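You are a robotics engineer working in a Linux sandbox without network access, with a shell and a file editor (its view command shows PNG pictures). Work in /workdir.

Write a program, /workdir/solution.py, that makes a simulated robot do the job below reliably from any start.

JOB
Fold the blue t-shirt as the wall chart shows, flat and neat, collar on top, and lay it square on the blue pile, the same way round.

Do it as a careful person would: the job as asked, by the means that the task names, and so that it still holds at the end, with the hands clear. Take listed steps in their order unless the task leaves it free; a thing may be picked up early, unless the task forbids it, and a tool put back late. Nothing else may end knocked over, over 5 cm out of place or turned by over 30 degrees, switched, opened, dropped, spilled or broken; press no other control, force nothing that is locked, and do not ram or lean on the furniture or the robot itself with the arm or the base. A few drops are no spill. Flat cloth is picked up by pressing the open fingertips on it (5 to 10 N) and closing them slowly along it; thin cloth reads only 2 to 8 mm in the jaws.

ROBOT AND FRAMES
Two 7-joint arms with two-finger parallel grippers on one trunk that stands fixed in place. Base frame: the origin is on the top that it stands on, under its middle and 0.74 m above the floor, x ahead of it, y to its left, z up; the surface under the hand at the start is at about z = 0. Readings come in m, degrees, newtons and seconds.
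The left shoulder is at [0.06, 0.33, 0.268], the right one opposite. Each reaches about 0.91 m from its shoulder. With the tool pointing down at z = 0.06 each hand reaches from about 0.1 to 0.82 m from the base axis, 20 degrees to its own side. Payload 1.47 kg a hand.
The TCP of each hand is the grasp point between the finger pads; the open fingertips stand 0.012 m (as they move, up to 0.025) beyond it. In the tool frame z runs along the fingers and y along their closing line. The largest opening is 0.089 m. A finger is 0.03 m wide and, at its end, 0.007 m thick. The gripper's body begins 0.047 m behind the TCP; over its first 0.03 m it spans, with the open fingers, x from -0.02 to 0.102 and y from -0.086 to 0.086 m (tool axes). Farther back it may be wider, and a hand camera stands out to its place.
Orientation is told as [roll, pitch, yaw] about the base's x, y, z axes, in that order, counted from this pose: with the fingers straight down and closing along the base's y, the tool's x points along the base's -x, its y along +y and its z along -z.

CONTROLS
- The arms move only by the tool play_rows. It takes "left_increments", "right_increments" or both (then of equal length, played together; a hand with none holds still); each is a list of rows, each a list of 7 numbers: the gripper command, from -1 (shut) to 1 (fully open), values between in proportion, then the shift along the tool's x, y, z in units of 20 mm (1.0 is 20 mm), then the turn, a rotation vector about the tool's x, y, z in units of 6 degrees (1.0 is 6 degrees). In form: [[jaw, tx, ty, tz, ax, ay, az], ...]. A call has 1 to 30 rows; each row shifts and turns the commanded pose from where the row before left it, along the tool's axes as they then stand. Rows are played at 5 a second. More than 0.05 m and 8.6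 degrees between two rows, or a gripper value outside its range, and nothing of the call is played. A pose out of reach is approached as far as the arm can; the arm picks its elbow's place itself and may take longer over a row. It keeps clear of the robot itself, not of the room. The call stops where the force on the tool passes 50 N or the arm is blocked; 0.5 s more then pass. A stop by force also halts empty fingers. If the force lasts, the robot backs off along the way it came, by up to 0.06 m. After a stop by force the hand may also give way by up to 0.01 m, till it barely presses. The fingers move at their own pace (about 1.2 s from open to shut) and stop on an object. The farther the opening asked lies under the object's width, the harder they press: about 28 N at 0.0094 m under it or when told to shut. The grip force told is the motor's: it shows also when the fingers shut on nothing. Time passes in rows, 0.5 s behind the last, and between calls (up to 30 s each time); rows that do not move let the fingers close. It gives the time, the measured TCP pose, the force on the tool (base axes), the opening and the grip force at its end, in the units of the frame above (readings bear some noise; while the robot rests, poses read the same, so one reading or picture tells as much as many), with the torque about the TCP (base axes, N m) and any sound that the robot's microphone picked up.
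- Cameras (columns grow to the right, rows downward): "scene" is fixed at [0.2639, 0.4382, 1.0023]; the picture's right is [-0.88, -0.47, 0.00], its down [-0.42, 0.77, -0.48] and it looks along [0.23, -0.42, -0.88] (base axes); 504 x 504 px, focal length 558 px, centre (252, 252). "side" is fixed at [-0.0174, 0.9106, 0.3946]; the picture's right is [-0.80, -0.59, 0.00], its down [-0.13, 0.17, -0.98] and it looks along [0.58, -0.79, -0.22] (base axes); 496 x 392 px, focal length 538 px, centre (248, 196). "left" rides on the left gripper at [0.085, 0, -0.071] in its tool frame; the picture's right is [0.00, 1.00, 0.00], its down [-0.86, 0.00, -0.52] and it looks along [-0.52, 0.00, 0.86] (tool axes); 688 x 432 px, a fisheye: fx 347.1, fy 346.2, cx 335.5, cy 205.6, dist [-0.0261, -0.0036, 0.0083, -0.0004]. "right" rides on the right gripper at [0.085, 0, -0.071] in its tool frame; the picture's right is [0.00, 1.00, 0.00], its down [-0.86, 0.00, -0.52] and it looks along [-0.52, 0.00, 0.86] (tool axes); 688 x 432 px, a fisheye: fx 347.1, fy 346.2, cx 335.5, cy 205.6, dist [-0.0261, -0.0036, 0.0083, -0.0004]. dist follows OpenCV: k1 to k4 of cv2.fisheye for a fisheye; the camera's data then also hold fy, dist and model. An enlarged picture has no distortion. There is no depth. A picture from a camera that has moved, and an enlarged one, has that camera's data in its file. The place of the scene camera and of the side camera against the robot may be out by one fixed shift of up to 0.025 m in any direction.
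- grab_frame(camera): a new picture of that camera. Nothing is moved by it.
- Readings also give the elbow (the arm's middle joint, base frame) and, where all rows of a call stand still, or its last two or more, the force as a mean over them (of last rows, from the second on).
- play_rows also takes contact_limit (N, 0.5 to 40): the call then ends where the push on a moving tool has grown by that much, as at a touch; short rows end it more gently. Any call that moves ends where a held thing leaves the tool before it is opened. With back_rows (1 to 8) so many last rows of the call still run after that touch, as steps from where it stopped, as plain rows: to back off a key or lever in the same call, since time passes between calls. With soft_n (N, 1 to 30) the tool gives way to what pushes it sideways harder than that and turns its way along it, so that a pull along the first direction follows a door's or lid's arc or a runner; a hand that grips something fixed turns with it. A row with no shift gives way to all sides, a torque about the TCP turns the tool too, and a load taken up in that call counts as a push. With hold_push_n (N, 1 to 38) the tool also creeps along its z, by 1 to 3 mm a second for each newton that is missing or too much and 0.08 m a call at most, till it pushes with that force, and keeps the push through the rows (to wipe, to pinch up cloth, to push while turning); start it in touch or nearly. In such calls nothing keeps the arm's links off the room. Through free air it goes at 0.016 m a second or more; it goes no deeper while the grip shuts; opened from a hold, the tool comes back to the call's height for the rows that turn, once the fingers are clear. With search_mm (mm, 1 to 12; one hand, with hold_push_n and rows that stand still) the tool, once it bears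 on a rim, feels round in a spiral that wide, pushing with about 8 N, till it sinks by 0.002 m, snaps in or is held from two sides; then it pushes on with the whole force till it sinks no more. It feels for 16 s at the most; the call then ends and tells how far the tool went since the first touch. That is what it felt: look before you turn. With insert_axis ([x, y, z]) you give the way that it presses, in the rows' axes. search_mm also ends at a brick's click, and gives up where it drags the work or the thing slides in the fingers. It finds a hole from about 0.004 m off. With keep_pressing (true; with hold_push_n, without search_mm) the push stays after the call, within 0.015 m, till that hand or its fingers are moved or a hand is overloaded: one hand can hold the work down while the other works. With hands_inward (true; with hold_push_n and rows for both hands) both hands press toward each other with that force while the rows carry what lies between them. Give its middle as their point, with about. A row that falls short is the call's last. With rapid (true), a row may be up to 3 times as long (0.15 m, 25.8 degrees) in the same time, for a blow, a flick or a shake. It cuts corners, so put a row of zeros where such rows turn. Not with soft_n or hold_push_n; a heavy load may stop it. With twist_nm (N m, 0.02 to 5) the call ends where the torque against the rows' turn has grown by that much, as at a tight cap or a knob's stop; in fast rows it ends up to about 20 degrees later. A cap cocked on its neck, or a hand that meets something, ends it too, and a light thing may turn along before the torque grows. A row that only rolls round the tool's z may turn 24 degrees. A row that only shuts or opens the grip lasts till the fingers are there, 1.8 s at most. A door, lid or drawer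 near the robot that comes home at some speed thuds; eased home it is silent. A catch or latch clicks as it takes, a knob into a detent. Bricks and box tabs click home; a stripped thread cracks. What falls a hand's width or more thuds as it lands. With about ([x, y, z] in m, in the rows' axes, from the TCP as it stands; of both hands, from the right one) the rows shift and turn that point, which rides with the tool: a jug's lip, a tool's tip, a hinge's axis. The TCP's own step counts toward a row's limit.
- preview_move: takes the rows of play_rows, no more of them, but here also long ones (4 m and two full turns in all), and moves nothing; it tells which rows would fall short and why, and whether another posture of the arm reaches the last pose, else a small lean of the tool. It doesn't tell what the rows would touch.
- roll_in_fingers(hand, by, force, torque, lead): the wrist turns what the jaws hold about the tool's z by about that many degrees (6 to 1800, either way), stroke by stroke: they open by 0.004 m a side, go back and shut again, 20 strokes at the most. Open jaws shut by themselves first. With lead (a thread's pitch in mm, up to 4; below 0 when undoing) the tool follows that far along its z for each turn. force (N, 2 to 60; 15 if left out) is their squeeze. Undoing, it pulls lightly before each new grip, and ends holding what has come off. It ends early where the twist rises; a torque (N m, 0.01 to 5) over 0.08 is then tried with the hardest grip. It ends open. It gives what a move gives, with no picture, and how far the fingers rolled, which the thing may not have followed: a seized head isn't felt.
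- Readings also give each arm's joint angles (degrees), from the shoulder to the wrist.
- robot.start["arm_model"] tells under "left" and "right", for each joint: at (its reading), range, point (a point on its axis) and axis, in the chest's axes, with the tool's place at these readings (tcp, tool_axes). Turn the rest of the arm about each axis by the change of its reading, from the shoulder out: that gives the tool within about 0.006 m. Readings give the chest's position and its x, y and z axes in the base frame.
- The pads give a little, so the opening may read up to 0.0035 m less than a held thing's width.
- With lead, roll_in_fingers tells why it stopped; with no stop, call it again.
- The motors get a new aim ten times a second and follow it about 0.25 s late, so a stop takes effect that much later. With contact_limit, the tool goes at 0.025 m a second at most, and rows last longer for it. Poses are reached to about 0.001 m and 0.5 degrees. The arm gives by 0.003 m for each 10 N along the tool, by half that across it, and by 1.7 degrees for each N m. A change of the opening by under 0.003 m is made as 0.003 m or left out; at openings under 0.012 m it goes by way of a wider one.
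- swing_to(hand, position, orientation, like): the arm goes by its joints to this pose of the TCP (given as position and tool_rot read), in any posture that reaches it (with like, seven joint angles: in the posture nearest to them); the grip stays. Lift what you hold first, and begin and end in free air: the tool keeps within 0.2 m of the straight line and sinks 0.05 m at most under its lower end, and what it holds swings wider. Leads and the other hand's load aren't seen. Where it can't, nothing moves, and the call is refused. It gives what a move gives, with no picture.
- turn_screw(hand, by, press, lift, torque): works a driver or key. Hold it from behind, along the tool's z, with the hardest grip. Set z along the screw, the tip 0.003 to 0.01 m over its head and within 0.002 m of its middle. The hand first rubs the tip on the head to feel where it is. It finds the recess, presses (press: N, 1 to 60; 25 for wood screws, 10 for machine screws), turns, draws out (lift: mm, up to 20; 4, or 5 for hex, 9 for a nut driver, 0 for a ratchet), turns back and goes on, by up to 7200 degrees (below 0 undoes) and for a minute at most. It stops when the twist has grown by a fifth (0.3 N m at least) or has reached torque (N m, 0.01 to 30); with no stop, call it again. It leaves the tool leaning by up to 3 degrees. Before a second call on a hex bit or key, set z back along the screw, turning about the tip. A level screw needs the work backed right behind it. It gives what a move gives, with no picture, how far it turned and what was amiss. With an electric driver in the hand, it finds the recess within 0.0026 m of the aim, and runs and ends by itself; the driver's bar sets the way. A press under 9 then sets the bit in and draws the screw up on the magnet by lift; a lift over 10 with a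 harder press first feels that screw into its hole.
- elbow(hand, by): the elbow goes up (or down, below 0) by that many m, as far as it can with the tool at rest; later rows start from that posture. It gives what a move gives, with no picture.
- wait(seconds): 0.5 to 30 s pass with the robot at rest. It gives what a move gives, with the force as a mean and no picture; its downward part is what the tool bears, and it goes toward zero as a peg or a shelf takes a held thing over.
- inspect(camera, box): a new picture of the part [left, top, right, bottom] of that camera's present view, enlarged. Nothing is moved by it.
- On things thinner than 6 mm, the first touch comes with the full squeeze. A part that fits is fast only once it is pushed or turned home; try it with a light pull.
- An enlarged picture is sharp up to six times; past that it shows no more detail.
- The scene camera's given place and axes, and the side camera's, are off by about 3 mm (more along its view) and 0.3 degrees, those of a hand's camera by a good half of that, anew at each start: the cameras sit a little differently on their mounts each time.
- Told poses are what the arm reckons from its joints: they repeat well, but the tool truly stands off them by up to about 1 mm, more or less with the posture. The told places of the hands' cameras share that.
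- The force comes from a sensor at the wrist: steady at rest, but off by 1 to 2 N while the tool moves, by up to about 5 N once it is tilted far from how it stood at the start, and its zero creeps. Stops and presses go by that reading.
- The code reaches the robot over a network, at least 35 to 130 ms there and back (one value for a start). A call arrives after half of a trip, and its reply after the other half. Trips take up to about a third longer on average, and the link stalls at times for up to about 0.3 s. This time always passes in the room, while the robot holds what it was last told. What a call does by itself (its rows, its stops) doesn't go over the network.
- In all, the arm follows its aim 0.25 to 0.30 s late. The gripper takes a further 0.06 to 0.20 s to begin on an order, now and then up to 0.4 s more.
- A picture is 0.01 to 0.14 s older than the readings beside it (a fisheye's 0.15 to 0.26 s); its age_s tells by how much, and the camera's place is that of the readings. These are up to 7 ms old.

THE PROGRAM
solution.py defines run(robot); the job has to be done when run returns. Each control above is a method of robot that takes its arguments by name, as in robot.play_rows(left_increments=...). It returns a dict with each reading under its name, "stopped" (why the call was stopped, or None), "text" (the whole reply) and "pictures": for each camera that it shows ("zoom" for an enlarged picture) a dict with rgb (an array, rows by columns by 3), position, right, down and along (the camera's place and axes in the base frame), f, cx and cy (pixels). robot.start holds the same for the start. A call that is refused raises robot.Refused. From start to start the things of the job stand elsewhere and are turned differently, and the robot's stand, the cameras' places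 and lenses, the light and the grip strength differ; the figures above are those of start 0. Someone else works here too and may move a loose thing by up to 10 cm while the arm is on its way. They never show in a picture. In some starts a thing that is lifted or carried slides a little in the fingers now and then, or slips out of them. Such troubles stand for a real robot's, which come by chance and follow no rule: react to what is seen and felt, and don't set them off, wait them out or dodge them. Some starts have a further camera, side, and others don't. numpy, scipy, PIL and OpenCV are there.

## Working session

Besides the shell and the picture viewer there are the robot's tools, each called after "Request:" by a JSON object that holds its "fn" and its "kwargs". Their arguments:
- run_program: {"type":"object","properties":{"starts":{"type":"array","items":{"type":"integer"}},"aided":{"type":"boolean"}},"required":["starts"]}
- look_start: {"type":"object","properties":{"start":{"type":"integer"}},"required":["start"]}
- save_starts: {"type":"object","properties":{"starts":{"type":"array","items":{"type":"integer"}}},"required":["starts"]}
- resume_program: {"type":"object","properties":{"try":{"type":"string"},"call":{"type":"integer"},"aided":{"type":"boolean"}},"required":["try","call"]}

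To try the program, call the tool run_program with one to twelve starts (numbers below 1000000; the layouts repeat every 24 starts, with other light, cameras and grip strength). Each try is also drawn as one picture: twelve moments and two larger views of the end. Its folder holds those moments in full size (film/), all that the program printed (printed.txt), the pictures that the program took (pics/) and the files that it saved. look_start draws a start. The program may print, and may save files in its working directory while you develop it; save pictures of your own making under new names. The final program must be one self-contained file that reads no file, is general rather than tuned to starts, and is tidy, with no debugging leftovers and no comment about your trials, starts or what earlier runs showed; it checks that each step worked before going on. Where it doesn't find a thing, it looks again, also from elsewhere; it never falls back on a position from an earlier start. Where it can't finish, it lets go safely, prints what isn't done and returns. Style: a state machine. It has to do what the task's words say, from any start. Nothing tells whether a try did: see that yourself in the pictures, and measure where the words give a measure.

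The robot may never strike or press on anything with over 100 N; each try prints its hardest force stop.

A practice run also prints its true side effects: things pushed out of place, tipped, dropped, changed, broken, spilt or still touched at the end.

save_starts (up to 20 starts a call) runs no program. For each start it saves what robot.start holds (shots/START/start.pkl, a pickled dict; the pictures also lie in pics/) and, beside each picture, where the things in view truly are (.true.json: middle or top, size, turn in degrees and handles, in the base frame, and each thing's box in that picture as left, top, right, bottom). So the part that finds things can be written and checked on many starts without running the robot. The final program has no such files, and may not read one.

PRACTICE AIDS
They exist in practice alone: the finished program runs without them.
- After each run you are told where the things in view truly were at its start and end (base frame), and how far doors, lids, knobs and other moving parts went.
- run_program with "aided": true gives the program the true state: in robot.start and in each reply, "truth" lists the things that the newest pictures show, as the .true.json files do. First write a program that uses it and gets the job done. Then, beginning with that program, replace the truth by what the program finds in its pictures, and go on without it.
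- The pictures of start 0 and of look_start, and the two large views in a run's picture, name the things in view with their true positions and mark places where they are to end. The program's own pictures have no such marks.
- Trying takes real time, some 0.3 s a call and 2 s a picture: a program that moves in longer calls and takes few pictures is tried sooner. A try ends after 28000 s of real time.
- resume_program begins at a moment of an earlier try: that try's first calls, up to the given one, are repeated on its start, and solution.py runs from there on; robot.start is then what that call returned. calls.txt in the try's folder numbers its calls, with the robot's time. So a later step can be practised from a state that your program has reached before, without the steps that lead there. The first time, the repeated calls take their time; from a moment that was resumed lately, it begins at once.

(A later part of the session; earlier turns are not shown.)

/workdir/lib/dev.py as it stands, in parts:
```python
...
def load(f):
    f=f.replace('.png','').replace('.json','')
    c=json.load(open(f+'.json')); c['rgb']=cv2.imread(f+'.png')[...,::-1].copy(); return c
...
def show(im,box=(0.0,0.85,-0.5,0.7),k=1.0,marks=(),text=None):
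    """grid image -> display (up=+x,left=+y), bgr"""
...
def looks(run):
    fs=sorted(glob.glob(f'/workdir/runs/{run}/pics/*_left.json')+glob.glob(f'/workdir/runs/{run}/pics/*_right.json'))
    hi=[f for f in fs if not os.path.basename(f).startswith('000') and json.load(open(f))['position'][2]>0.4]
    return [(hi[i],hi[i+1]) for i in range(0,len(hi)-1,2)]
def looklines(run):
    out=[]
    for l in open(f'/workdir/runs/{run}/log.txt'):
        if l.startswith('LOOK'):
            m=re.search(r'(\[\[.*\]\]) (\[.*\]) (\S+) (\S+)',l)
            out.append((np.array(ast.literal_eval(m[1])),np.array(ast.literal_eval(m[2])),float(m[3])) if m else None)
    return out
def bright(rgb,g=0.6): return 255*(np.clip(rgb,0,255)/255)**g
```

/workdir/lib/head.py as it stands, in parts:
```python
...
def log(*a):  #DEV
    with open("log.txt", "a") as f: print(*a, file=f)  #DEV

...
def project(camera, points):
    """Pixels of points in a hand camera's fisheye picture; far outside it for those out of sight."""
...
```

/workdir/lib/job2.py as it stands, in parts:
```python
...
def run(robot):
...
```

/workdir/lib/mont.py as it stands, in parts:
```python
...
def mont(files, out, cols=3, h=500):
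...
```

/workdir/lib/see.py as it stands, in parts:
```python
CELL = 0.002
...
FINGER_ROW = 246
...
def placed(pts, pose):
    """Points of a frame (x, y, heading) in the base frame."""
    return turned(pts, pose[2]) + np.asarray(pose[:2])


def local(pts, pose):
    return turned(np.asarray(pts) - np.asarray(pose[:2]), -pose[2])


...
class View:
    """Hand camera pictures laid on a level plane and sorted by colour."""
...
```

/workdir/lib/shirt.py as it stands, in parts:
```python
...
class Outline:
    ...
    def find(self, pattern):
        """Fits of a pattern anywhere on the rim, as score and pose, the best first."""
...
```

Request:
{"fn": "run_program", "kwargs": {"starts": [3,5,6,7,9,12,13,14,17,18,20,23], "aided": true}}

```text
start 3: the program ran to its end; ended at 335 s after 177 calls; force stops 0; side effects: none; picture: runs/011_start3/film.png
truly, at the start (base frame, m): blue t-shirt middle [0.43, 0.158, 0.022], its own corners (two of the hem, then the upper outer ends) [[0.42, 0.188, 0.001], [0.405, 0.162, 0.002], [0.466, 0.112, 0.001], [0.342, 0.159, 0.006]], the middle of its top edge [0.507, 0.183, 0.012], 24% lying open; folded blue t-shirt middle [0.306, -0.183, 0.031], turned -61.0 degrees; folded blue t-shirt middle [0.312, -0.178, 0.01], turned -64.0 degrees; star paperweight middle [0.255, 0.421, 0.008], turned -82.0 degrees; teal mailer right lid wing middle [0.313, 0.632, 0.002], turned to 0.0 degrees (shut 90.0, open 0.0); mailer leaflet middle [0.607, 0.746, 0.133], turned -90.0 degrees; heart paperweight middle [0.163, 0.421, 0.008], turned -100.0 degrees; teal mailer tuck flap middle [0.405, 0.746, 0.002], turned to -0.0 degrees (shut 90.0, open 0.0); teal mailer right back ear middle [0.215, 0.623, 0.002],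 turned to 0.0 degrees (shut 90.0, open 0.0)
truly, at the end (base frame, m): blue t-shirt middle [0.295, -0.188, 0.054], its own corners (two of the hem, then the upper outer ends) [[0.269, -0.112, 0.043], [0.298, -0.294, 0.036], [0.376, -0.137, 0.049], [0.312, -0.174, 0.047]], the middle of its top edge [0.409, -0.099, 0.006], 35% lying open; folded blue t-shirt middle [0.306, -0.183, 0.031], turned -61.0 degrees; folded blue t-shirt middle [0.312, -0.178, 0.01], turned -64.0 degrees; large hour marker middle [0.308, -0.422, 0.012], turned -90.0 degrees; small hour marker middle [0.263, -0.422, 0.012], turned -90.0 degrees; small hour marker middle [0.353, -0.422, 0.012], turned -90.0 degrees
truly, parts that move: teal mailer right lid wing turns from 90 (shut) to 0 (open) degrees: 0 at the start, 0 to 0 on the way, 0 at the end; teal mailer tuck flap turns from 90 (shut) to 0 (open) degrees: -0 at the start, -0 to -0 on the way, -0 at the end; teal mailer right back ear turns from 90 (shut) to 0 (open) degrees: 0 at the start, 0 to 0 on the way, 0 at the end; teal mailer right inner wall turns from 90 (shut) to 0 (open) degrees: 0 at the start, 0 to 0 on the way, 0 at the end; teal mailer lid turns from 90 (shut) to 0 (open) degrees: -0 at the start, -0 to -0 on the way, -0 at the end; teal mailer right wall top turns from 90 (shut) to 0 (open) degrees: 0 at the start, 0 to 0 on the way, 0 at the end; teal mailer right outer wall turns from 90 (shut) to 0 (open) degrees: -0 at the start, -0 to -0 on the way, -0 at the end; teal mailer back wall turns from 90 (shut) to 0 (open) degrees: -0 at the start, -0 to -0 on the way, -0 at the end

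start 5: the program ran to its end; ended at 253 s after 162 calls; force stops 0; side effects: none; picture: runs/011_start5/film.png
truly, at the start (base frame, m): blue t-shirt middle [0.425, 0.044, 0.022], its own corners (two of the hem, then the upper outer ends) [[0.423, 0.075, 0.001], [0.402, 0.054, 0.002], [0.448, -0.009, 0.001], [0.34, 0.068, 0.006]], the middle of its top edge [0.506, 0.048, 0.012], 24% lying open; folded blue t-shirt middle [0.368, -0.229, 0.031], turned -78.0 degrees; folded blue t-shirt middle [0.379, -0.217, 0.01], turned -80.0 degrees; star paperweight middle [0.205, 0.421, 0.008], turned -82.0 degrees
truly, at the end (base frame, m): blue t-shirt middle [0.39, -0.249, 0.06], its own corners (two of the hem, then the upper outer ends) [[0.273, -0.267, 0.047], [0.525, -0.272, 0.088], [0.418, -0.267, 0.072], [0.234, -0.184, 0.033]], the middle of its top edge [0.407, -0.296, 0.08], 22% lying open; folded blue t-shirt middle [0.368, -0.229, 0.031], turned -78.0 degrees; folded blue t-shirt middle [0.379, -0.217, 0.01], turned -80.0 degrees; small hour marker middle [0.303, -0.421, 0.012], turned -90.0 degrees; large hour marker middle [0.258, -0.421, 0.012], turned -90.0 degrees; small hour marker middle [0.213, -0.421, 0.012], turned -90.0 degrees; minute hand middle [0.396, -0.426, 0.004], turned -82.0 degrees; small hour marker middle [0.303, -0.466, 0.012], turned -90.0 degrees; small hour marker middle [0.258, -0.466, 0.012], turned -90.0 degrees; large hour marker middle [0.213, -0.466, 0.012], turned -90.0 degrees; marker holder middle [0.258, -0.489, 0.004], turned -90.0 degrees; large hour marker middle [0.303, -0.511, 0.012], turned -90.0 degrees; small hour marker middle [0.258, -0.511, 0.012], turned -90.0 degrees; hour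 hand middle [0.387, -0.492, 0.004], turned -82.0 degrees; small hour marker middle [0.213, -0.511, 0.012], turned -90.0 degrees; star paperweight middle [0.205, 0.421, 0.008], turned -82.0 degrees
truly, parts that move: teal mailer right lid wing turns from 90 (shut) to 0 (open) degrees: 0 at the start, 0 to 0 on the way, 0 at the end; teal mailer right back ear turns from 90 (shut) to 0 (open) degrees: 0 at the start, 0 to 0 on the way, 0 at the end; teal mailer tuck flap turns from 90 (shut) to 0 (open) degrees: -0 at the start, -0 to -0 on the way, -0 at the end; teal mailer right inner wall turns from 90 (shut) to 0 (open) degrees: 0 at the start, 0 to 0 on the way, 0 at the end; teal mailer lid turns from 90 (shut) to 0 (open) degrees: -0 at the start, -0 to -0 on the way, -0 at the end; teal mailer right wall top turns from 90 (shut) to 0 (open) degrees: 0 at the start, 0 to 0 on the way, 0 at the end; teal mailer right outer wall turns from 90 (shut) to 0 (open) degrees: -0 at the start, -0 to -0 on the way, -0 at the end; teal mailer back wall turns from 90 (shut) to 0 (open) degrees: -0 at the start, -0 to -0 on the way, -0 at the end

start 6: the program ran to its end; ended at 401 s after 201 calls; force stops 0; side effects: none; picture: runs/011_start6/film.png
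truly, at the start (base frame, m): blue t-shirt middle [0.451, 0.229, 0.022], its own corners (two of the hem, then the upper outer ends) [[0.442, 0.259, 0.001], [0.426, 0.234, 0.002], [0.485, 0.182, 0.001], [0.362, 0.234, 0.006]], the middle of its top edge [0.529, 0.251, 0.012], 24% lying open; star paperweight middle [0.255, 0.521, 0.008], turned -82.0 degrees; folded blue t-shirt middle [0.248, -0.057, 0.031], turned -95.0 degrees; folded blue t-shirt middle [0.258, -0.06, 0.01], turned -98.0 degrees; heart paperweight middle [0.163, 0.521, 0.008], turned -100.0 degrees; teal mailer right lid wing middle [0.312, 0.732, 0.002], turned to 0.0 degrees (shut 90.0, open 0.0); teal mailer right back ear middle [0.214, 0.723, 0.002], turned to 0.0 degrees (shut 90.0, open 0.0); teal mailer right inner wall middle [0.118, 0.632, 0.002], turned to 0.0 degrees (shut 90.0, open 0.0); teal mailer right wall top middle [0.118, 0.671, 0.002], turned to 0.0 degrees (shut 90.0, open 0.0); mailer leaflet middle [0.606, 0.846, 0.133], turned -90.0 degrees; teal mailer tuck flap middle [0.405, 0.846, 0.002], turned to -0.0 degrees (shut 90.0, open 0.0)
truly, at the end (base frame, m): blue t-shirt middle [0.532, 0.195, 0.013], its own corners (two of the hem, then the upper outer ends) [[0.476, 0.379, 0.002], [0.493, 0.369, 0.004], [0.596, 0.104, 0.001], [0.425, 0.116, 0.003]], the middle of its top edge [0.599, 0.015, 0.004], 46% lying open; large hour marker middle [0.308, -0.321, 0.012], turned -90.0 degrees; small hour marker middle [0.263, -0.321, 0.012], turned -90.0 degrees; small hour marker middle [0.353, -0.321, 0.012], turned -90.0 degrees; small hour marker middle [0.308, -0.366, 0.012], turned -90.0 degrees; large hour marker middle [0.263, -0.366, 0.012], turned -90.0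 degrees; small hour marker middle [0.353, -0.366, 0.012], turned -90.0 degrees; folded blue t-shirt middle [0.248, -0.057, 0.031], turned -95.0 degrees; marker holder middle [0.308, -0.389, 0.004], turned -90.0 degrees; small hour marker middle [0.308, -0.411, 0.012], turned -90.0 degrees; small hour marker middle [0.263, -0.411, 0.012], turned -90.0 degrees; large hour marker middle [0.353, -0.411, 0.012], turned -90.0 degrees; minute hand middle [0.446, -0.326, 0.004], turned -82.0 degrees; folded blue t-shirt middle [0.258, -0.06, 0.01], turned -98.0 degrees; large hour marker middle [0.308, -0.456, 0.012], turned -90.0 degrees; hour hand middle [0.437, -0.392, 0.004], turned -82.0 degrees
truly, parts that move: teal mailer right lid wing turns from 90 (shut) to 0 (open) degrees: 0 at the start, 0 to 0 on the way, 0 at the end; teal mailer right back ear turns from 90 (shut) to 0 (open) degrees: 0 at the start, 0 to 0 on the way, 0 at the end; teal mailer right inner wall turns from 90 (shut) to 0 (open) degrees: 0 at the start, 0 to 0 on the way, 0 at the end; teal mailer right wall top turns from 90 (shut) to 0 (open) degrees: 0 at the start, 0 to 0 on the way, 0 at the end; teal mailer tuck flap turns from 90 (shut) to 0 (open) degrees: -0 at the start, -0 to -0 on the way, -0 at the end

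start 7: the program ran to its end; ended at 361 s after 198 calls; force stops 0; side effects: none; picture: runs/011_start7/film.png
truly, at the start (base frame, m): blue t-shirt middle [0.415, 0.044, 0.022], its own corners (two of the hem, then the upper outer ends) [[0.423, 0.075, 0.001], [0.396, 0.061, 0.002], [0.421, -0.013, 0.001], [0.342, 0.093, 0.006]], the middle of its top edge [0.494, 0.024, 0.012], 24% lying open; star paperweight middle [0.255, 0.421, 0.008], turned -82.0 degrees; folded blue t-shirt middle [0.314, -0.188, 0.031], turned -102.0 degrees; folded blue t-shirt middle [0.324, -0.189, 0.01], turned -105.0 degrees; heart paperweight middle [0.163, 0.421, 0.008], turned -100.0 degrees; teal mailer right lid wing middle [0.313, 0.632, 0.002], turned to 0.0 degrees (shut 90.0, open 0.0); teal mailer right back ear middle [0.215, 0.623, 0.002], turned to 0.0 degrees (shut 90.0, open 0.0); teal mailer right inner wall middle [0.118, 0.532, 0.002], turned to 0.0 degrees (shut 90.0, open 0.0)
truly, at the end (base frame, m): blue t-shirt middle [0.311, 0.082, 0.018], its own corners (two of the hem, then the upper outer ends) [[0.204, 0.078, 0.031], [0.288, 0.016, 0.046], [0.279, 0.103, 0.012], [0.284, 0.101, 0.021]], the middle of its top edge [0.208, 0.031, 0.003], 24% lying open; folded blue t-shirt middle [0.314, -0.188, 0.031], turned -102.0 degrees; folded blue t-shirt middle [0.324, -0.189, 0.01], turned -105.0 degrees; large hour marker middle [0.308, -0.422, 0.012], turned -90.0 degrees; small hour marker middle [0.263, -0.422, 0.012], turned -90.0 degrees; star paperweight middle [0.255, 0.421, 0.008], turned -82.0 degrees; small hour marker middle [0.353, -0.422, 0.012], turned -90.0 degrees; heart paperweight middle [0.163, 0.421, 0.008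], turned -100.0 degrees
truly, parts that move: teal mailer right lid wing turns from 90 (shut) to 0 (open) degrees: 0 at the start, 0 to 0 on the way, 0 at the end; teal mailer right back ear turns from 90 (shut) to 0 (open) degrees: 0 at the start, 0 to 0 on the way, 0 at the end; teal mailer right inner wall turns from 90 (shut) to 0 (open) degrees: 0 at the start, 0 to 0 on the way, 0 at the end; teal mailer right wall top turns from 90 (shut) to 0 (open) degrees: 0 at the start, 0 to 0 on the way, 0 at the end; teal mailer tuck flap turns from 90 (shut) to 0 (open) degrees: -0 at the start, -0 to -0 on the way, -0 at the end; teal mailer lid turns from 90 (shut) to 0 (open) degrees: -0 at the start, -0 to -0 on the way, -0 at the end; teal mailer right outer wall turns from 90 (shut) to 0 (open) degrees: -0 at the start, -0 to -0 on the way, -0 at the end; teal mailer back wall turns from 90 (shut) to 0 (open) degrees: -0 at the start, -0 to -0 on the way, -0 at the end

start 9: the program ran to its end; ended at 248 s after 141 calls; force stops 0; side effects: none; picture: runs/011_start9/film.png
truly, at the start (base frame, m): blue t-shirt middle [0.415, 0.069, 0.022], its own corners (two of the hem, then the upper outer ends) [[0.409, 0.1, 0.001], [0.39, 0.076, 0.002], [0.443, 0.019, 0.001], [0.327, 0.083, 0.006]], the middle of its top edge [0.494, 0.083, 0.012], 25% lying open; star paperweight middle [0.255, 0.421, 0.008], turned -82.0 degrees; heart paperweight middle [0.163, 0.421, 0.008], turned -100.0 degrees; folded blue t-shirt middle [0.352, -0.251, 0.031], turned -68.0 degrees; folded blue t-shirt middle [0.36, -0.243, 0.01], turned -71.0 degrees; teal mailer right lid wing middle [0.313, 0.632, 0.002], turned to 0.0 degrees (shut 90.0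, open 0.0)
truly, at the end (base frame, m): blue t-shirt middle [0.426, 0.089, 0.008], its own corners (two of the hem, then the upper outer ends) [[0.662, 0.102, 0.017], [0.63, 0.0, 0.01], [0.282, 0.063, 0.006], [0.351, 0.167, 0.031]], the middle of its top edge [0.234, 0.129, 0.002], 57% lying open; folded blue t-shirt middle [0.352, -0.251, 0.031], turned -68.0 degrees; folded blue t-shirt middle [0.36, -0.243, 0.01], turned -71.0 degrees; large hour marker middle [0.308, -0.422, 0.012], turned -90.0 degrees; small hour marker middle [0.263, -0.422, 0.012], turned -90.0 degrees; small hour marker middle [0.353, -0.422, 0.012], turned -90.0 degrees
truly, parts that move: teal mailer right lid wing turns from 90 (shut) to 0 (open) degrees: 0 at the start, 0 to 0 on the way, 0 at the end; teal mailer right back ear turns from 90 (shut) to 0 (open) degrees: 0 at the start, 0 to 0 on the way, 0 at the end; teal mailer right inner wall turns from 90 (shut) to 0 (open) degrees: 0 at the start, 0 to 0 on the way, 0 at the end; teal mailer right wall top turns from 90 (shut) to 0 (open) degrees: 0 at the start, 0 to 0 on the way, 0 at the end; teal mailer tuck flap turns from 90 (shut) to 0 (open) degrees: -0 at the start, -0 to -0 on the way, -0 at the end; teal mailer right outer wall turns from 90 (shut) to 0 (open) degrees: -0 at the start, -0 to -0 on the way, -0 at the end; teal mailer lid turns from 90 (shut) to 0 (open) degrees: -0 at the start, -0 to -0 on the way, -0 at the end; teal mailer back wall turns from 90 (shut) to 0 (open) degrees: -0 at the start, -0 to -0 on the way, -0 at the end

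start 12: the program ran to its end; ended at 284 s after 162 calls; force stops 0; side effects: none; picture: runs/011_start12/film.png
truly, at the start (base frame, m): blue t-shirt middle [0.391, 0.065, 0.022], its own corners (two of the hem, then the upper outer ends) [[0.382, 0.095, 0.001], [0.366, 0.07, 0.002], [0.423, 0.017, 0.001], [0.302, 0.072, 0.006]], the middle of its top edge [0.469, 0.085, 0.012], 25% lying open; folded blue t-shirt middle [0.285, -0.182, 0.031], turned -95.0 degrees; folded blue t-shirt middle [0.295, -0.184, 0.01], turned -98.0 degrees; star paperweight middle [0.205, 0.421, 0.008], turned -82.0 degrees; heart paperweight middle [0.113, 0.421, 0.008], turned -100.0 degrees; teal mailer right lid wing middle [0.263, 0.632, 0.002], turned to 0.0 degrees (shut 90.0, open 0.0)
truly, at the end (base frame, m): blue t-shirt middle [0.328, -0.265, 0.036], its own corners (two of the hem, then the upper outer ends) [[0.295, -0.312, 0.033], [0.112, -0.202, 0.016], [0.379, -0.266, 0.025], [0.513, -0.262, 0.005]], the middle of its top edge [0.458, -0.302, 0.008], 34% lying open; folded blue t-shirt middle [0.285, -0.182, 0.031], turned -95.0 degrees; folded blue t-shirt middle [0.295, -0.184, 0.01], turned -98.0 degrees; small hour marker middle [0.213, -0.422, 0.012], turned -90.0 degrees; large hour marker middle [0.258, -0.422, 0.012], turned -90.0 degrees; small hour marker middle [0.303, -0.422, 0.012], turned -90.0 degrees; large hour marker middle [0.213, -0.467, 0.012], turned -90.0 degrees; small hour marker middle [0.258, -0.467, 0.012], turned -90.0 degrees; star paperweight middle [0.205, 0.421, 0.008], turned -82.0 degrees; small hour marker middle [0.303, -0.467, 0.012], turned -90.0 degrees
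truly, parts that move: teal mailer right lid wing turns from 90 (shut) to 0 (open) degrees: 0 at the start, 0 to 0 on the way, 0 at the end; teal mailer right back ear turns from 90 (shut) to 0 (open) degrees: 0 at the start, 0 to 0 on the way, 0 at the end; teal mailer tuck flap turns from 90 (shut) to 0 (open) degrees: -0 at the start, -0 to -0 on the way, -0 at the end; teal mailer lid turns from 90 (shut) to 0 (open) degrees: -0 at the start, -0 to -0 on the way, -0 at the end; teal mailer right inner wall turns from 90 (shut) to 0 (open) degrees: 0 at the start, 0 to 0 on the way, 0 at the end; teal mailer right wall top turns from 90 (shut) to 0 (open) degrees: 0 at the start, 0 to 0 on the way, 0 at the end; teal mailer right outer wall turns from 90 (shut) to 0 (open) degrees: -0 at the start, -0 to -0 on the way, -0 at the end; teal mailer back wall turns from 90 (shut) to 0 (open) degrees: -0 at the start, -0 to -0 on the way, -0 at the end

start 13: the program ran to its end; ended at 255 s after 159 calls; force stops 0; side effects: none; picture: runs/011_start13/film.png
truly, at the start (base frame, m): blue t-shirt middle [0.408, 0.038, 0.022], its own corners (two of the hem, then the upper outer ends) [[0.407, 0.069, 0.001], [0.385, 0.049, 0.002], [0.428, -0.016, 0.001], [0.324, 0.065, 0.006]], the middle of its top edge [0.489, 0.039, 0.012], 24% lying open; folded blue t-shirt middle [0.275, -0.232, 0.031], turned -120.0 degrees; folded blue t-shirt middle [0.283, -0.229, 0.01], turned -123.0 degrees; star paperweight middle [0.255, 0.421, 0.008], turned -82.0 degrees; small hour marker middle [0.353, -0.422, 0.012], turned -90.0 degrees; large hour marker middle [0.308, -0.422, 0.012], turned -90.0 degrees; heart paperweight middle [0.163, 0.421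, 0.008], turned -100.0 degrees; minute hand middle [0.446, -0.426, 0.004], turned -82.0 degrees; small hour marker middle [0.263, -0.422, 0.012], turned -90.0 degrees
truly, at the end (base frame, m): blue t-shirt middle [0.271, -0.294, 0.047], its own corners (two of the hem, then the upper outer ends) [[0.275, -0.267, 0.043], [0.178, -0.295, 0.02], [0.315, -0.371, 0.007], [0.409, -0.269, 0.001]], the middle of its top edge [0.336, -0.298, 0.043], 27% lying open; folded blue t-shirt middle [0.275, -0.232, 0.031], turned -120.0 degrees; folded blue t-shirt middle [0.283, -0.229, 0.01], turned -123.0 degrees; small hour marker middle [0.263, -0.422, 0.012], turned -90.0 degrees; large hour marker middle [0.308, -0.422, 0.012], turned -90.0 degrees; small hour marker middle [0.353, -0.422, 0.012], turned -90.0 degrees; large hour marker middle [0.263, -0.467, 0.012], turned -90.0 degrees; small hour marker middle [0.308, -0.467, 0.012], turned -90.0 degrees; small hour marker middle [0.353, -0.467, 0.012], turned -90.0 degrees; star paperweight middle [0.255, 0.421, 0.008], turned -82.0 degrees; small hour marker middle [0.263, -0.512, 0.012], turned -90.0 degrees; marker holder middle [0.308, -0.489, 0.004], turned -90.0 degrees; small hour marker middle [0.308, -0.512, 0.012], turned -90.0 degrees; heart paperweight middle [0.163, 0.421, 0.008], turned -100.0 degrees
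truly, parts that move: teal mailer right lid wing turns from 90 (shut) to 0 (open) degrees: 0 at the start, 0 to 0 on the way, 0 at the end; teal mailer right back ear turns from 90 (shut) to 0 (open) degrees: 0 at the start, 0 to 0 on the way, 0 at the end; teal mailer right inner wall turns from 90 (shut) to 0 (open) degrees: 0 at the start, 0 to 0 on the way, 0 at the end; teal mailer right wall top turns from 90 (shut) to 0 (open) degrees: 0 at the start, 0 to 0 on the way, 0 at the end; teal mailer right outer wall turns from 90 (shut) to 0 (open) degrees: -0 at the start, -0 to -0 on the way, -0 at the end; teal mailer tuck flap turns from 90 (shut) to 0 (open) degrees: -0 at the start, -0 to -0 on the way, -0 at the end; teal mailer lid turns from 90 (shut) to 0 (open) degrees: -0 at the start, -0 to -0 on the way, -0 at the end; teal mailer back wall turns from 90 (shut) to 0 (open) degrees: -0 at the start, -0 to -0 on the way, -0 at the end

start 14: the program ran to its end; ended at 289 s after 168 calls; force stops 0; side effects: none; picture: runs/011_start14/film.png
truly, at the start (base frame, m): blue t-shirt middle [0.479, 0.136, 0.022], its own corners (two of the hem, then the upper outer ends) [[0.47, 0.166, 0.001], [0.454, 0.14, 0.002], [0.513, 0.089, 0.001], [0.39, 0.14, 0.006]], the middle of its top edge [0.557, 0.158, 0.012], 24% lying open; star paperweight middle [0.255, 0.421, 0.008], turned -82.0 degrees; folded blue t-shirt middle [0.317, -0.242, 0.031], turned -100.0 degrees; heart paperweight middle [0.163, 0.421, 0.008], turned -100.0 degrees; folded blue t-shirt middle [0.327, -0.244, 0.01], turned -103.0 degrees
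truly, at the end (base frame, m): blue t-shirt middle [0.363, 0.099, 0.013], its own corners (two of the hem, then the upper outer ends) [[0.246, 0.167, 0.018], [0.273, 0.03, 0.019], [0.372, 0.113, 0.011], [0.317, 0.11, 0.007]], the middle of its top edge [0.24, 0.082, 0.002], 32% lying open; folded blue t-shirt middle [0.317, -0.242, 0.031], turned -100.0 degrees; folded blue t-shirt middle [0.327, -0.244, 0.01], turned -103.0 degrees; large hour marker middle [0.308, -0.422, 0.012], turned -90.0 degrees; small hour marker middle [0.263, -0.422, 0.012], turned -90.0 degrees; small hour marker middle [0.353, -0.422, 0.012], turned -90.0 degrees; star paperweight middle [0.255, 0.421, 0.008], turned -82.0 degrees; heart paperweight middle [0.163, 0.421, 0.008], turned -100.0 degrees
truly, parts that move: teal mailer right lid wing turns from 90 (shut) to 0 (open) degrees: 0 at the start, 0 to 0 on the way, 0 at the end; teal mailer right back ear turns from 90 (shut) to 0 (open) degrees: 0 at the start, 0 to 0 on the way, 0 at the end; teal mailer right inner wall turns from 90 (shut) to 0 (open) degrees: 0 at the start, 0 to 0 on the way, 0 at the end; teal mailer right wall top turns from 90 (shut) to 0 (open) degrees: 0 at the start, 0 to 0 on the way, 0 at the end; teal mailer tuck flap turns from 90 (shut) to 0 (open) degrees: -0 at the start, -0 to -0 on the way, -0 at the end; teal mailer right outer wall turns from 90 (shut) to 0 (open) degrees: -0 at the start, -0 to -0 on the way, -0 at the end; teal mailer lid turns from 90 (shut) to 0 (open) degrees: -0 at the start, -0 to -0 on the way, -0 at the end; teal mailer back wall turns from 90 (shut) to 0 (open) degrees: -0 at the start, -0 to -0 on the way, -0 at the end

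start 17: the program ran to its end; ended at 378 s after 206 calls; force stops 0; side effects: none; picture: runs/011_start17/film.png
truly, at the start (base frame, m): blue t-shirt middle [0.374, 0.101, 0.022], its own corners (two of the hem, then the upper outer ends) [[0.38, 0.132, 0.001], [0.354, 0.117, 0.002], [0.383, 0.044, 0.001], [0.298, 0.146, 0.006]], the middle of its top edge [0.453, 0.085, 0.012], 24% lying open; folded blue t-shirt middle [0.436, -0.186, 0.031], turned -99.0 degrees; folded blue t-shirt middle [0.446, -0.188, 0.01], turned -102.0 degrees; star paperweight middle [0.205, 0.421, 0.008], turned -82.0 degrees; heart paperweight middle [0.113, 0.421, 0.008], turned -100.0 degrees; minute hand middle [0.396, -0.426, 0.004], turned -82.0 degrees
truly, at the end (base frame, m): blue t-shirt middle [0.469, -0.216, 0.061], its own corners (two of the hem, then the upper outer ends) [[0.523, -0.126, 0.052], [0.488, -0.308, 0.035], [0.471, -0.25, 0.059], [0.596, -0.158, 0.001]], the middle of its top edge [0.499, -0.206, 0.044], 22% lying open; folded blue t-shirt middle [0.436, -0.186, 0.031], turned -99.0 degrees; folded blue t-shirt middle [0.446, -0.188, 0.01], turned -102.0 degrees; small hour marker middle [0.303, -0.421, 0.012], turned -90.0 degrees; minute hand middle [0.396, -0.426, 0.004], turned -82.0 degrees; large hour marker middle [0.258, -0.421, 0.012], turned -90.0 degrees; small hour marker middle [0.213, -0.421, 0.012], turned -90.0 degrees; small hour marker middle [0.303, -0.466, 0.012], turned -90.0 degrees; star paperweight middle [0.205, 0.421, 0.008], turned -82.0 degrees; small hour marker middle [0.258, -0.466, 0.012], turned -90.0 degrees
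truly, parts that move: teal mailer right lid wing turns from 90 (shut) to 0 (open) degrees: 0 at the start, 0 to 0 on the way, 0 at the end; teal mailer right back ear turns from 90 (shut) to 0 (open) degrees: 0 at the start, 0 to 0 on the way, 0 at the end; teal mailer tuck flap turns from 90 (shut) to 0 (open) degrees: -0 at the start, -0 to -0 on the way, -0 at the end; teal mailer lid turns from 90 (shut) to 0 (open) degrees: -0 at the start, -0 to -0 on the way, -0 at the end; teal mailer right inner wall turns from 90 (shut) to 0 (open) degrees: 0 at the start, 0 to 0 on the way, 0 at the end; teal mailer right wall top turns from 90 (shut) to 0 (open) degrees: 0 at the start, 0 to 0 on the way, 0 at the end; teal mailer right outer wall turns from 90 (shut) to 0 (open) degrees: -0 at the start, -0 to -0 on the way, -0 at the end; teal mailer back wall turns from 90 (shut) to 0 (open) degrees: -0 at the start, -0 to -0 on the way, -0 at the end

start 18: the program ran to its end; ended at 263 s after 148 calls; force stops 0; side effects: none; picture: runs/011_start18/film.png
truly, at the start (base frame, m): blue t-shirt middle [0.477, 0.055, 0.022], its own corners (two of the hem, then the upper outer ends) [[0.468, 0.085, 0.001], [0.452, 0.06, 0.002], [0.509, 0.007, 0.001], [0.388, 0.062, 0.006]], the middle of its top edge [0.555, 0.075, 0.012], 25% lying open; star paperweight middle [0.255, 0.421, 0.008], turned -82.0 degrees; folded blue t-shirt middle [0.273, -0.269, 0.031], turned -84.0 degrees; folded blue t-shirt middle [0.285, -0.26, 0.01], turned -87.0 degrees; heart paperweight middle [0.163, 0.421, 0.008], turned -100.0 degrees; teal mailer right lid wing middle [0.313, 0.632, 0.002], turned to 0.0 degrees (shut 90.0, open 0.0); minute hand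 middle [0.446, -0.426, 0.004], turned -82.0 degrees; small hour marker middle [0.353, -0.422, 0.012], turned -90.0 degrees
truly, at the end (base frame, m): blue t-shirt middle [0.275, -0.258, 0.051], its own corners (two of the hem, then the upper outer ends) [[0.33, -0.167, 0.029], [0.317, -0.349, 0.058], [0.324, -0.32, 0.043], [0.367, -0.173, 0.031]], the middle of its top edge [0.397, -0.264, 0.024], 34% lying open; folded blue t-shirt middle [0.273, -0.269, 0.031], turned -84.0 degrees; folded blue t-shirt middle [0.285, -0.26, 0.01], turned -87.0 degrees; small hour marker middle [0.263, -0.422, 0.012], turned -90.0 degrees; large hour marker middle [0.308, -0.422, 0.012], turned -90.0 degrees; large hour marker middle [0.263, -0.467, 0.012], turned -90.0 degrees; small hour marker middle [0.353, -0.422, 0.012], turned -90.0 degrees; small hour marker middle [0.308, -0.467, 0.012], turned -90.0 degrees; small hour marker middle [0.263, -0.512, 0.012], turned -90.0 degrees; small hour marker middle [0.353, -0.467, 0.012], turned -90.0 degrees; marker holder middle [0.308, -0.489, 0.004], turned -90.0 degrees; small hour marker middle [0.308, -0.512, 0.012], turned -90.0 degrees; star paperweight middle [0.255, 0.421, 0.008], turned -82.0 degrees; large hour marker middle [0.353, -0.512, 0.012], turned -90.0 degrees; small hour marker middle [0.263, -0.557, 0.012], turned -90.0 degrees; minute hand middle [0.446, -0.426, 0.004], turned -82.0 degrees
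truly, parts that move: teal mailer right lid wing turns from 90 (shut) to 0 (open) degrees: 0 at the start, 0 to 0 on the way, 0 at the end; teal mailer right back ear turns from 90 (shut) to 0 (open) degrees: 0 at the start, 0 to 0 on the way, 0 at the end; teal mailer right inner wall turns from 90 (shut) to 0 (open) degrees: 0 at the start, 0 to 0 on the way, 0 at the end; teal mailer right wall top turns from 90 (shut) to 0 (open) degrees: 0 at the start, 0 to 0 on the way, 0 at the end; teal mailer tuck flap turns from 90 (shut) to 0 (open) degrees: -0 at the start, -0 to -0 on the way, -0 at the end; teal mailer right outer wall turns from 90 (shut) to 0 (open) degrees: -0 at the start, -0 to -0 on the way, -0 at the end; teal mailer lid turns from 90 (shut) to 0 (open) degrees: -0 at the start, -0 to -0 on the way, -0 at the end; teal mailer back wall turns from 90 (shut) to 0 (open) degrees: -0 at the start, -0 to -0 on the way, -0 at the end

start 20: the program ran to its end; ended at 310 s after 142 calls; force stops 0; side effects: none; picture: runs/011_start20/film.png
truly, at the start (base frame, m): blue t-shirt middle [0.418, 0.215, 0.022], its own corners (two of the hem, then the upper outer ends) [[0.422, 0.246, 0.001], [0.397, 0.23, 0.002], [0.43, 0.159, 0.001], [0.339, 0.255, 0.006]], the middle of its top edge [0.498, 0.204, 0.012], 24% lying open; folded blue t-shirt middle [0.393, -0.13, 0.031], turned -59.0 degrees; folded blue t-shirt middle [0.398, -0.125, 0.01], turned -61.0 degrees; star paperweight middle [0.255, 0.521, 0.008], turned -82.0 degrees; heart paperweight middle [0.163, 0.521, 0.008], turned -100.0 degrees
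truly, at the end (base frame, m): blue t-shirt middle [0.432, 0.252, 0.011], its own corners (two of the hem, then the upper outer ends) [[0.585, 0.259, 0.007], [0.638, 0.202, 0.018], [0.4, 0.199, 0.001], [0.287, 0.353, 0.023]], the middle of its top edge [0.252, 0.224, 0.006], 67% lying open; folded blue t-shirt middle [0.393, -0.13, 0.031], turned -59.0 degrees; large hour marker middle [0.308, -0.322, 0.012], turned -90.0 degrees; small hour marker middle [0.263, -0.322, 0.012], turned -90.0 degrees; small hour marker middle [0.353, -0.322, 0.012], turned -90.0 degrees; small hour marker middle [0.308, -0.367, 0.012], turned -90.0 degrees; large hour marker middle [0.263, -0.367, 0.012], turned -90.0 degrees; small hour marker middle [0.353, -0.367, 0.012], turned -90.0 degrees; folded blue t-shirt middle [0.398, -0.125, 0.01], turned -61.0 degrees; marker holder middle [0.308, -0.389, 0.004], turned -90.0 degrees; small hour marker middle [0.308, -0.412, 0.012], turned -90.0 degrees; small hour marker middle [0.263, -0.412, 0.012], turned -90.0 degrees; large hour marker middle [0.353, -0.412, 0.012], turned -90.0 degrees; minute hand middle [0.446, -0.326, 0.004], turned -82.0 degrees
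truly, parts that move: teal mailer right inner wall turns from 90 (shut) to 0 (open) degrees: 0 at the start, 0 to 0 on the way, 0 at the end; teal mailer right wall top turns from 90 (shut) to 0 (open) degrees: 0 at the start, 0 to 0 on the way, 0 at the end; teal mailer right back ear turns from 90 (shut) to 0 (open) degrees: 0 at the start, 0 to 0 on the way, 0 at the end; teal mailer right lid wing turns from 90 (shut) to 0 (open) degrees: 0 at the start, 0 to 0 on the way, 0 at the end; teal mailer right outer wall turns from 90 (shut) to 0 (open) degrees: -0 at the start, -0 to -0 on the way, -0 at the end; teal mailer right front ear turns from 90 (shut) to 0 (open) degrees: -0 at the start, -0 to -0 on the way, -0 at the end; teal mailer back wall turns from 90 (shut) to 0 (open) degrees: -0 at the start, -0 to -0 on the way, -0 at the end; teal mailer lid turns from 90 (shut) to 0 (open) degrees: -0 at the start, -0 to -0 on the way, -0 at the end

start 23: the program ran to its end; ended at 276 s after 153 calls; force stops 0; side effects: none; picture: runs/011_start23/film.png
truly, at the start (base frame, m): blue t-shirt middle [0.318, 0.134, 0.022], its own corners (two of the hem, then the upper outer ends) [[0.324, 0.165, 0.001], [0.298, 0.15, 0.002], [0.325, 0.077, 0.001], [0.243, 0.181, 0.006]], the middle of its top edge [0.397, 0.116, 0.012], 25% lying open; folded blue t-shirt middle [0.314, -0.238, 0.031], turned -112.0 degrees; folded blue t-shirt middle [0.323, -0.234, 0.01], turned -115.0 degrees; star paperweight middle [0.155, 0.421, 0.008], turned -82.0 degrees
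truly, at the end (base frame, m): blue t-shirt middle [0.319, 0.161, 0.006], its own corners (two of the hem, then the upper outer ends) [[0.482, 0.362, 0.002], [0.551, 0.179, 0.02], [0.211, 0.085, 0.017], [0.174, 0.276, 0.012]], the middle of its top edge [0.144, 0.067, 0.002], 74% lying open; folded blue t-shirt middle [0.314, -0.238, 0.031], turned -112.0 degrees; folded blue t-shirt middle [0.323, -0.234, 0.01], turned -115.0 degrees; small hour marker middle [0.253, -0.422, 0.012], turned -90.0 degrees; large hour marker middle [0.208, -0.422, 0.012], turned -90.0 degrees; minute hand middle [0.346, -0.426, 0.004], turned -82.0 degrees
truly, parts that move: teal mailer right lid wing turns from 90 (shut) to 0 (open) degrees: 0 at the start, 0 to 0 on the way, 0 at the end; teal mailer tuck flap turns from 90 (shut) to 0 (open) degrees: -0 at the start, -0 to -0 on the way, -0 at the end; teal mailer right back ear turns from 90 (shut) to 0 (open) degrees: 0 at the start, 0 to 0 on the way, 0 at the end; teal mailer lid turns from 90 (shut) to 0 (open) degrees: -0 at the start, -0 to -0 on the way, -0 at the end; teal mailer right inner wall turns from 90 (shut) to 0 (open) degrees: 0 at the start, 0 to 0 on the way, 0 at the end; teal mailer right wall top turns from 90 (shut) to 0 (open) degrees: 0 at the start, 0 to 0 on the way, 0 at the end; teal mailer right outer wall turns from 90 (shut) to 0 (open) degrees: -0 at the start, -0 to -0 on the way, -0 at the end; teal mailer back wall turns from 90 (shut) to 0 (open) degrees: -0 at the start, -0 to -0 on the way, -0 at the end
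```

```bash
cd /workdir; cat > t.py <<'E'
from lib.dev import *
def acts_of(run):
    """for each LOOK: the action lines that follow it"""
    out=[]
    for l in open(f'runs/{run}/log.txt'):
        if l.startswith('LOOK'): out.append([])
        elif l.startswith(('STRING','RELAY','FOLD','TURN','SLIPPED','LOST')) and out: out[-1].append(l)
    return out
def strip(run,k=0.85,box=(0.05,0.76,-0.2,0.55),first=0,last=99):
    ims=[]; acts=acts_of(run)
    for n,(pair,T) in enumerate(zip(looks(run),looklines(run))):
        if not first<=n<last: continue
        v=View([load(f) for f in pair])
        marks=[(T[0][0],(0,0,255)),(T[0][1],(0,0,255)),(T[0][2],(0,255,0)),(T[0][3],(0,255,0)),(T[1],(0,255,255))] if T else []
        marks=[(p[:2],c) for p,c in marks]
        a=[' '.join(l.split()[:2]) if l[0] in 'RF' else l.split()[0] for l in acts[n]]
        for l in acts[n]:
            if l.startswith(('STRING','RELAY')):
                g=[np.array(x.split(),float) for x in re.findall(r'\[([^\]]*)\]',l)[:2]]
                marks+=[(p[:2],(255,255,255)) for p in g[:1 if l[0]=='S' else 2]]
        ims.append(show(bright(v.rgb),box=box,k=k,marks=marks,text=f'{run[4:]} #{n} {T[2] if T else ""}\n'+' '.join(a)))
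    return ims
if __name__=='__main__':
    ims=[]
    for s in sys.argv[3:]: ims+=strip(f'{sys.argv[1]}_start{s}')
    mont(ims,f'v/{sys.argv[2]}.png',6,ims[0].shape[0])
E
for s in 3 5 6 7 9 12 13 14 17 18 20 23; do echo "$s: $(grep -E '^(STRING|RELAY|FOLD|TURN|SLIPPED|LOST|Traceback)' runs/011_start$s/log.txt | awk '{printf "%s%s ", $1=="RELAY"||$1=="FOLD"||$1=="TURN"?"":$1, $1=="RELAY"||$1=="FOLD"||$1=="TURN"?substr($1,1,1)":"$2:""}')"; done; python3 t.py 011 a 18 3
```

```text
3: STRING STRING R:spread STRING R:spread R:hem F:side2 F:side2 F:side F:side F:hem T:fold SLIPPED 
5: STRING R:spread R:top R:hem F:side F:side F:side F:side F:hem T:collar LOST 
6: STRING SLIPPED LOST STRING R:spread STRING R:spread STRING R:spread STRING LOST R:spread STRING R:spread STRING R:spread 
7: STRING R:spread STRING R:spread STRING R:spread R:top R:hem F:side F:side F:side F:side F:hem Traceback 
9: STRING R:spread R:top R:hem R:hem F:side F:side F:side F:side SLIPPED LOST 
12: STRING R:spread R:top R:hem F:side F:side F:side F:side F:hem LOST T:collar T:fold LOST 
13: STRING R:spread R:top R:hem F:side F:side F:side F:side F:hem T:fold LOST 
14: STRING STRING R:top R:side R:top R:hem F:side F:side F:side F:side F:hem Traceback 
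17: STRING STRING R:spread STRING R:spread R:top R:hem F:side F:side F:side F:side F:hem T:fold LOST 
18: STRING STRING R:spread R:top R:hem F:side2 F:side2 F:hem T:collar T:fold 
20: STRING R:spread R:hem R:hem R:hem R:hem R:hem R:hem R:hem 
23: STRING STRING R:spread R:top R:hem R:top SLIPPED R:top R:hem F:side2 F:side2 SLIPPED 
```

View /workdir/v/a.png

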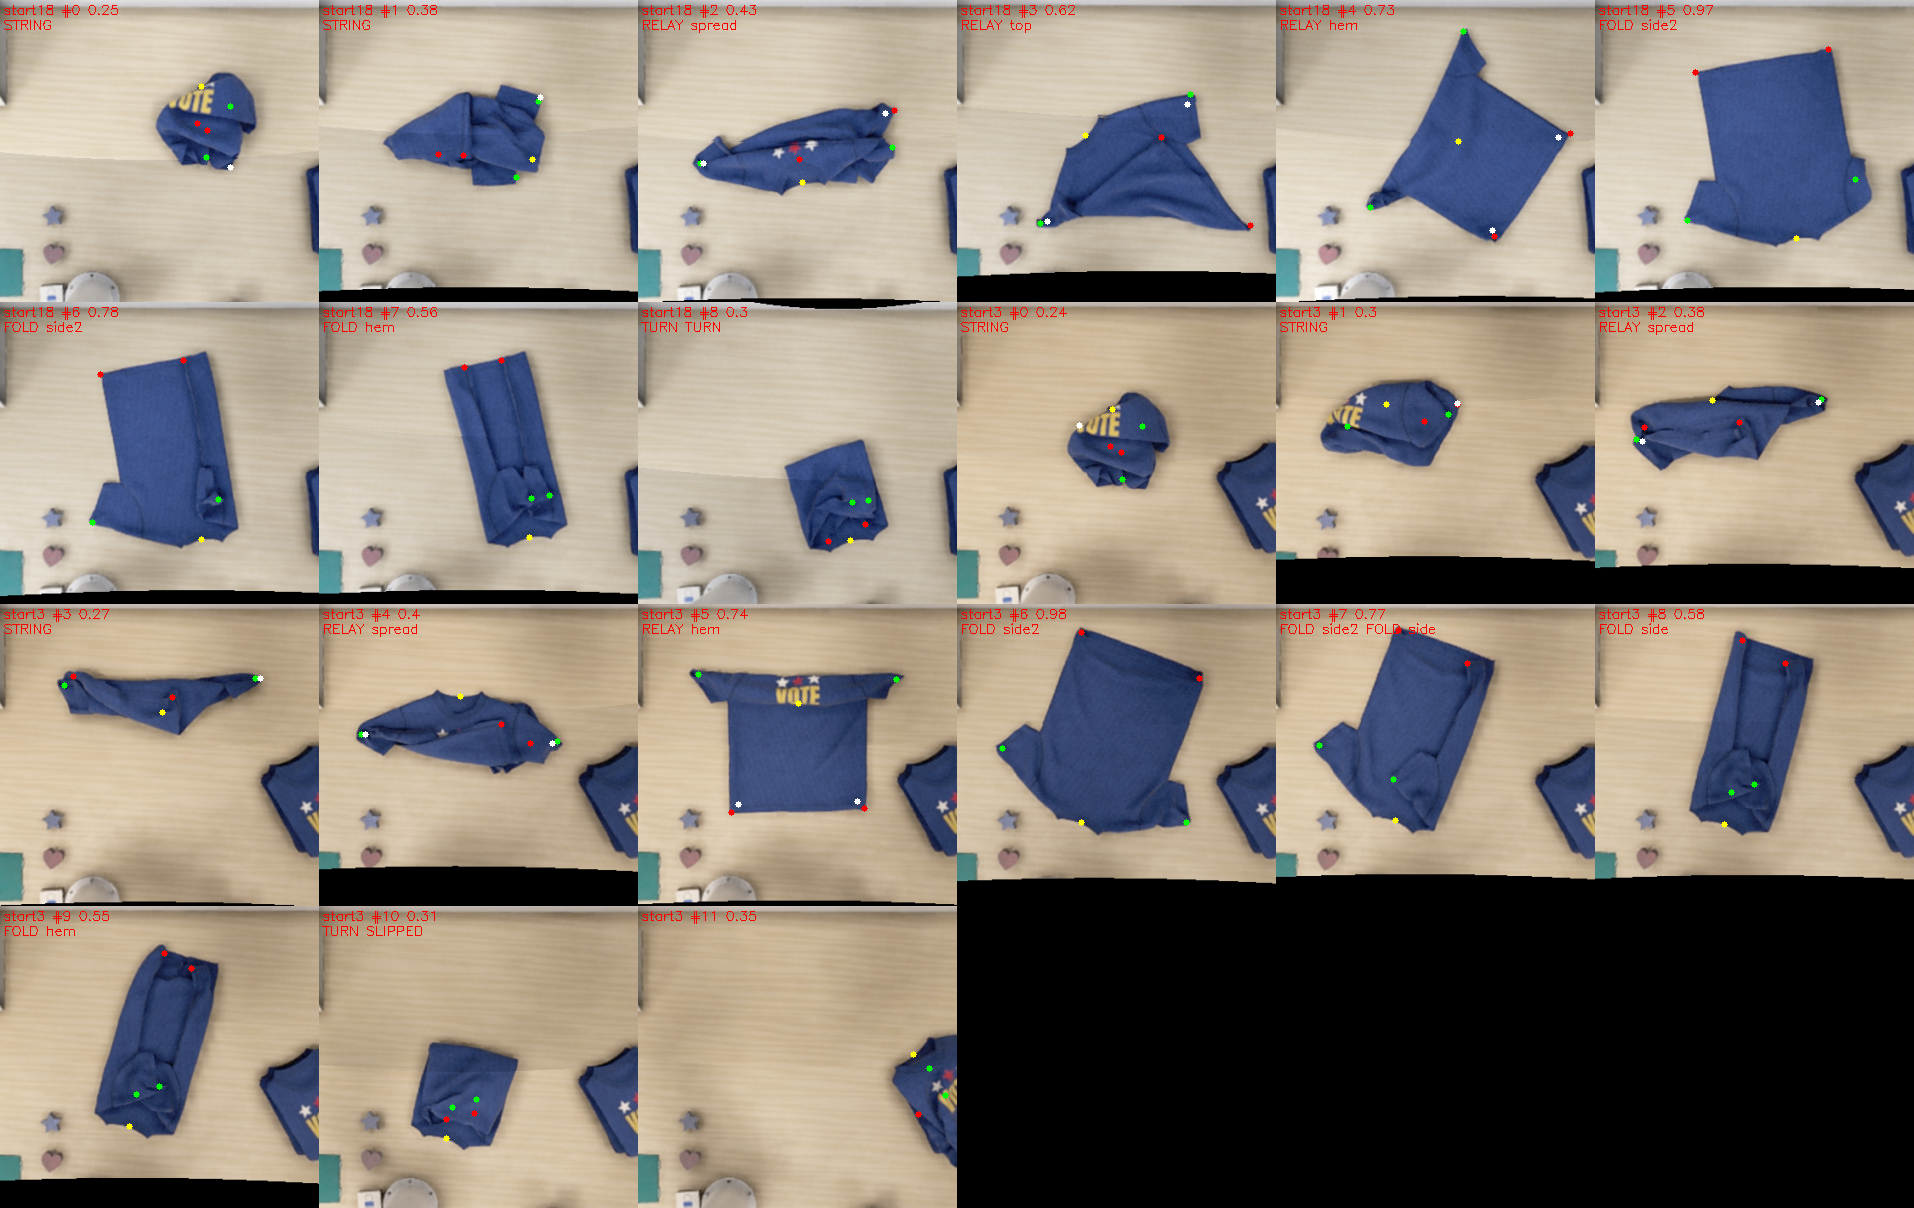

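```bash
cd /workdir; cat > t8.py <<'E'
from t import *
def aligned(pair,pose,k=1.5,box=(-0.05,0.49,-0.27,0.27),z=0.005,text='',marks=(),g=0.6):
    """view in the shirt's frame: collar up"""
    px=CELL/k
    u,v=np.meshgrid(np.arange(box[1],box[0],-px),np.arange(box[3],box[2],-px),indexing='ij')
    P=np.dstack([placed(np.dstack([u,v]),pose),np.full(u.shape,z)])
    out=np.zeros((*u.shape,3),np.float32); best=np.zeros(u.shape)
    for f in pair:
        c=load(f) if isinstance(f,str) else f
        uv=project(c,P).astype(np.float32)
        room=np.minimum(np.minimum(uv[...,1]-2,FINGER_ROW-uv[...,1]),np.minimum(uv[...,0],688-uv[...,0])-2)
        top=cv2.remap(c['rgb'],uv[...,0],uv[...,1],cv2.INTER_CUBIC); out[room>best]=top[room>best]; best=np.maximum(best,room)
    o=np.ascontiguousarray(bright(out*1.25,g).astype(np.uint8)[...,::-1])
    for p,col in marks:
        q=local(p[:2],pose); cv2.circle(o,(int((box[3]-q[1])/px),int((box[1]-q[0])/px)),2,col,-1)
    for n,t in enumerate(text.split('\n')): cv2.putText(o,t,(3,14+15*n),0,0.45,(0,0,255),1)
    return o
def folds(run,k=1.4,box=(-0.04,0.48,-0.25,0.25),skip=0):
    L=open(f'runs/{run}/log.txt').read().split('\n'); pose=None; n=-1; first=None
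    for l in L:
        if l.startswith('LOOK'): n+=1
        if l.startswith('JUDGE') and '[' in l and first is None and 'unknown' not in l: pose=np.array(re.findall(r'\[([^\]]*)\]',l)[0].split(),float)
        if l.startswith('FOLD') and first is None: first=n
    if first is None: return []
    ims=[]; acts=acts_of(run)
    for n,(pair,T) in enumerate(zip(looks(run),looklines(run))):
        if n<first+skip: continue
        marks=[(T[0][0],(0,0,255)),(T[0][1],(0,0,255)),(T[0][2],(0,255,0)),(T[0][3],(0,255,0)),(T[1],(0,255,255))] if T else []
        ims.append(aligned(pair,pose,k,box,text=f'{run[9:]} #{n} '+(L[0][L[0].find('{'):].replace("'",'').replace('order: ','').replace('bite','b').replace('shift','s').replace('lean','l').replace('wipe','w').replace(' ','') if n==first+skip else ''),marks=marks))
    return ims
if __name__=='__main__':
    ims=[]
    for s in sys.argv[3:]:
        i=folds(f'{sys.argv[1]}_start{s}',k=1.25)[:6]; ims+=i+[0*i[0]]*(6-len(i))
    mont(ims,f'v/{sys.argv[2]}.png',6,ims[0].shape[0])
E
python3 t8.py 011 a 5 7 9 12; python3 t8.py 011 b 13 14 17 23
```

```text
(no output)
```

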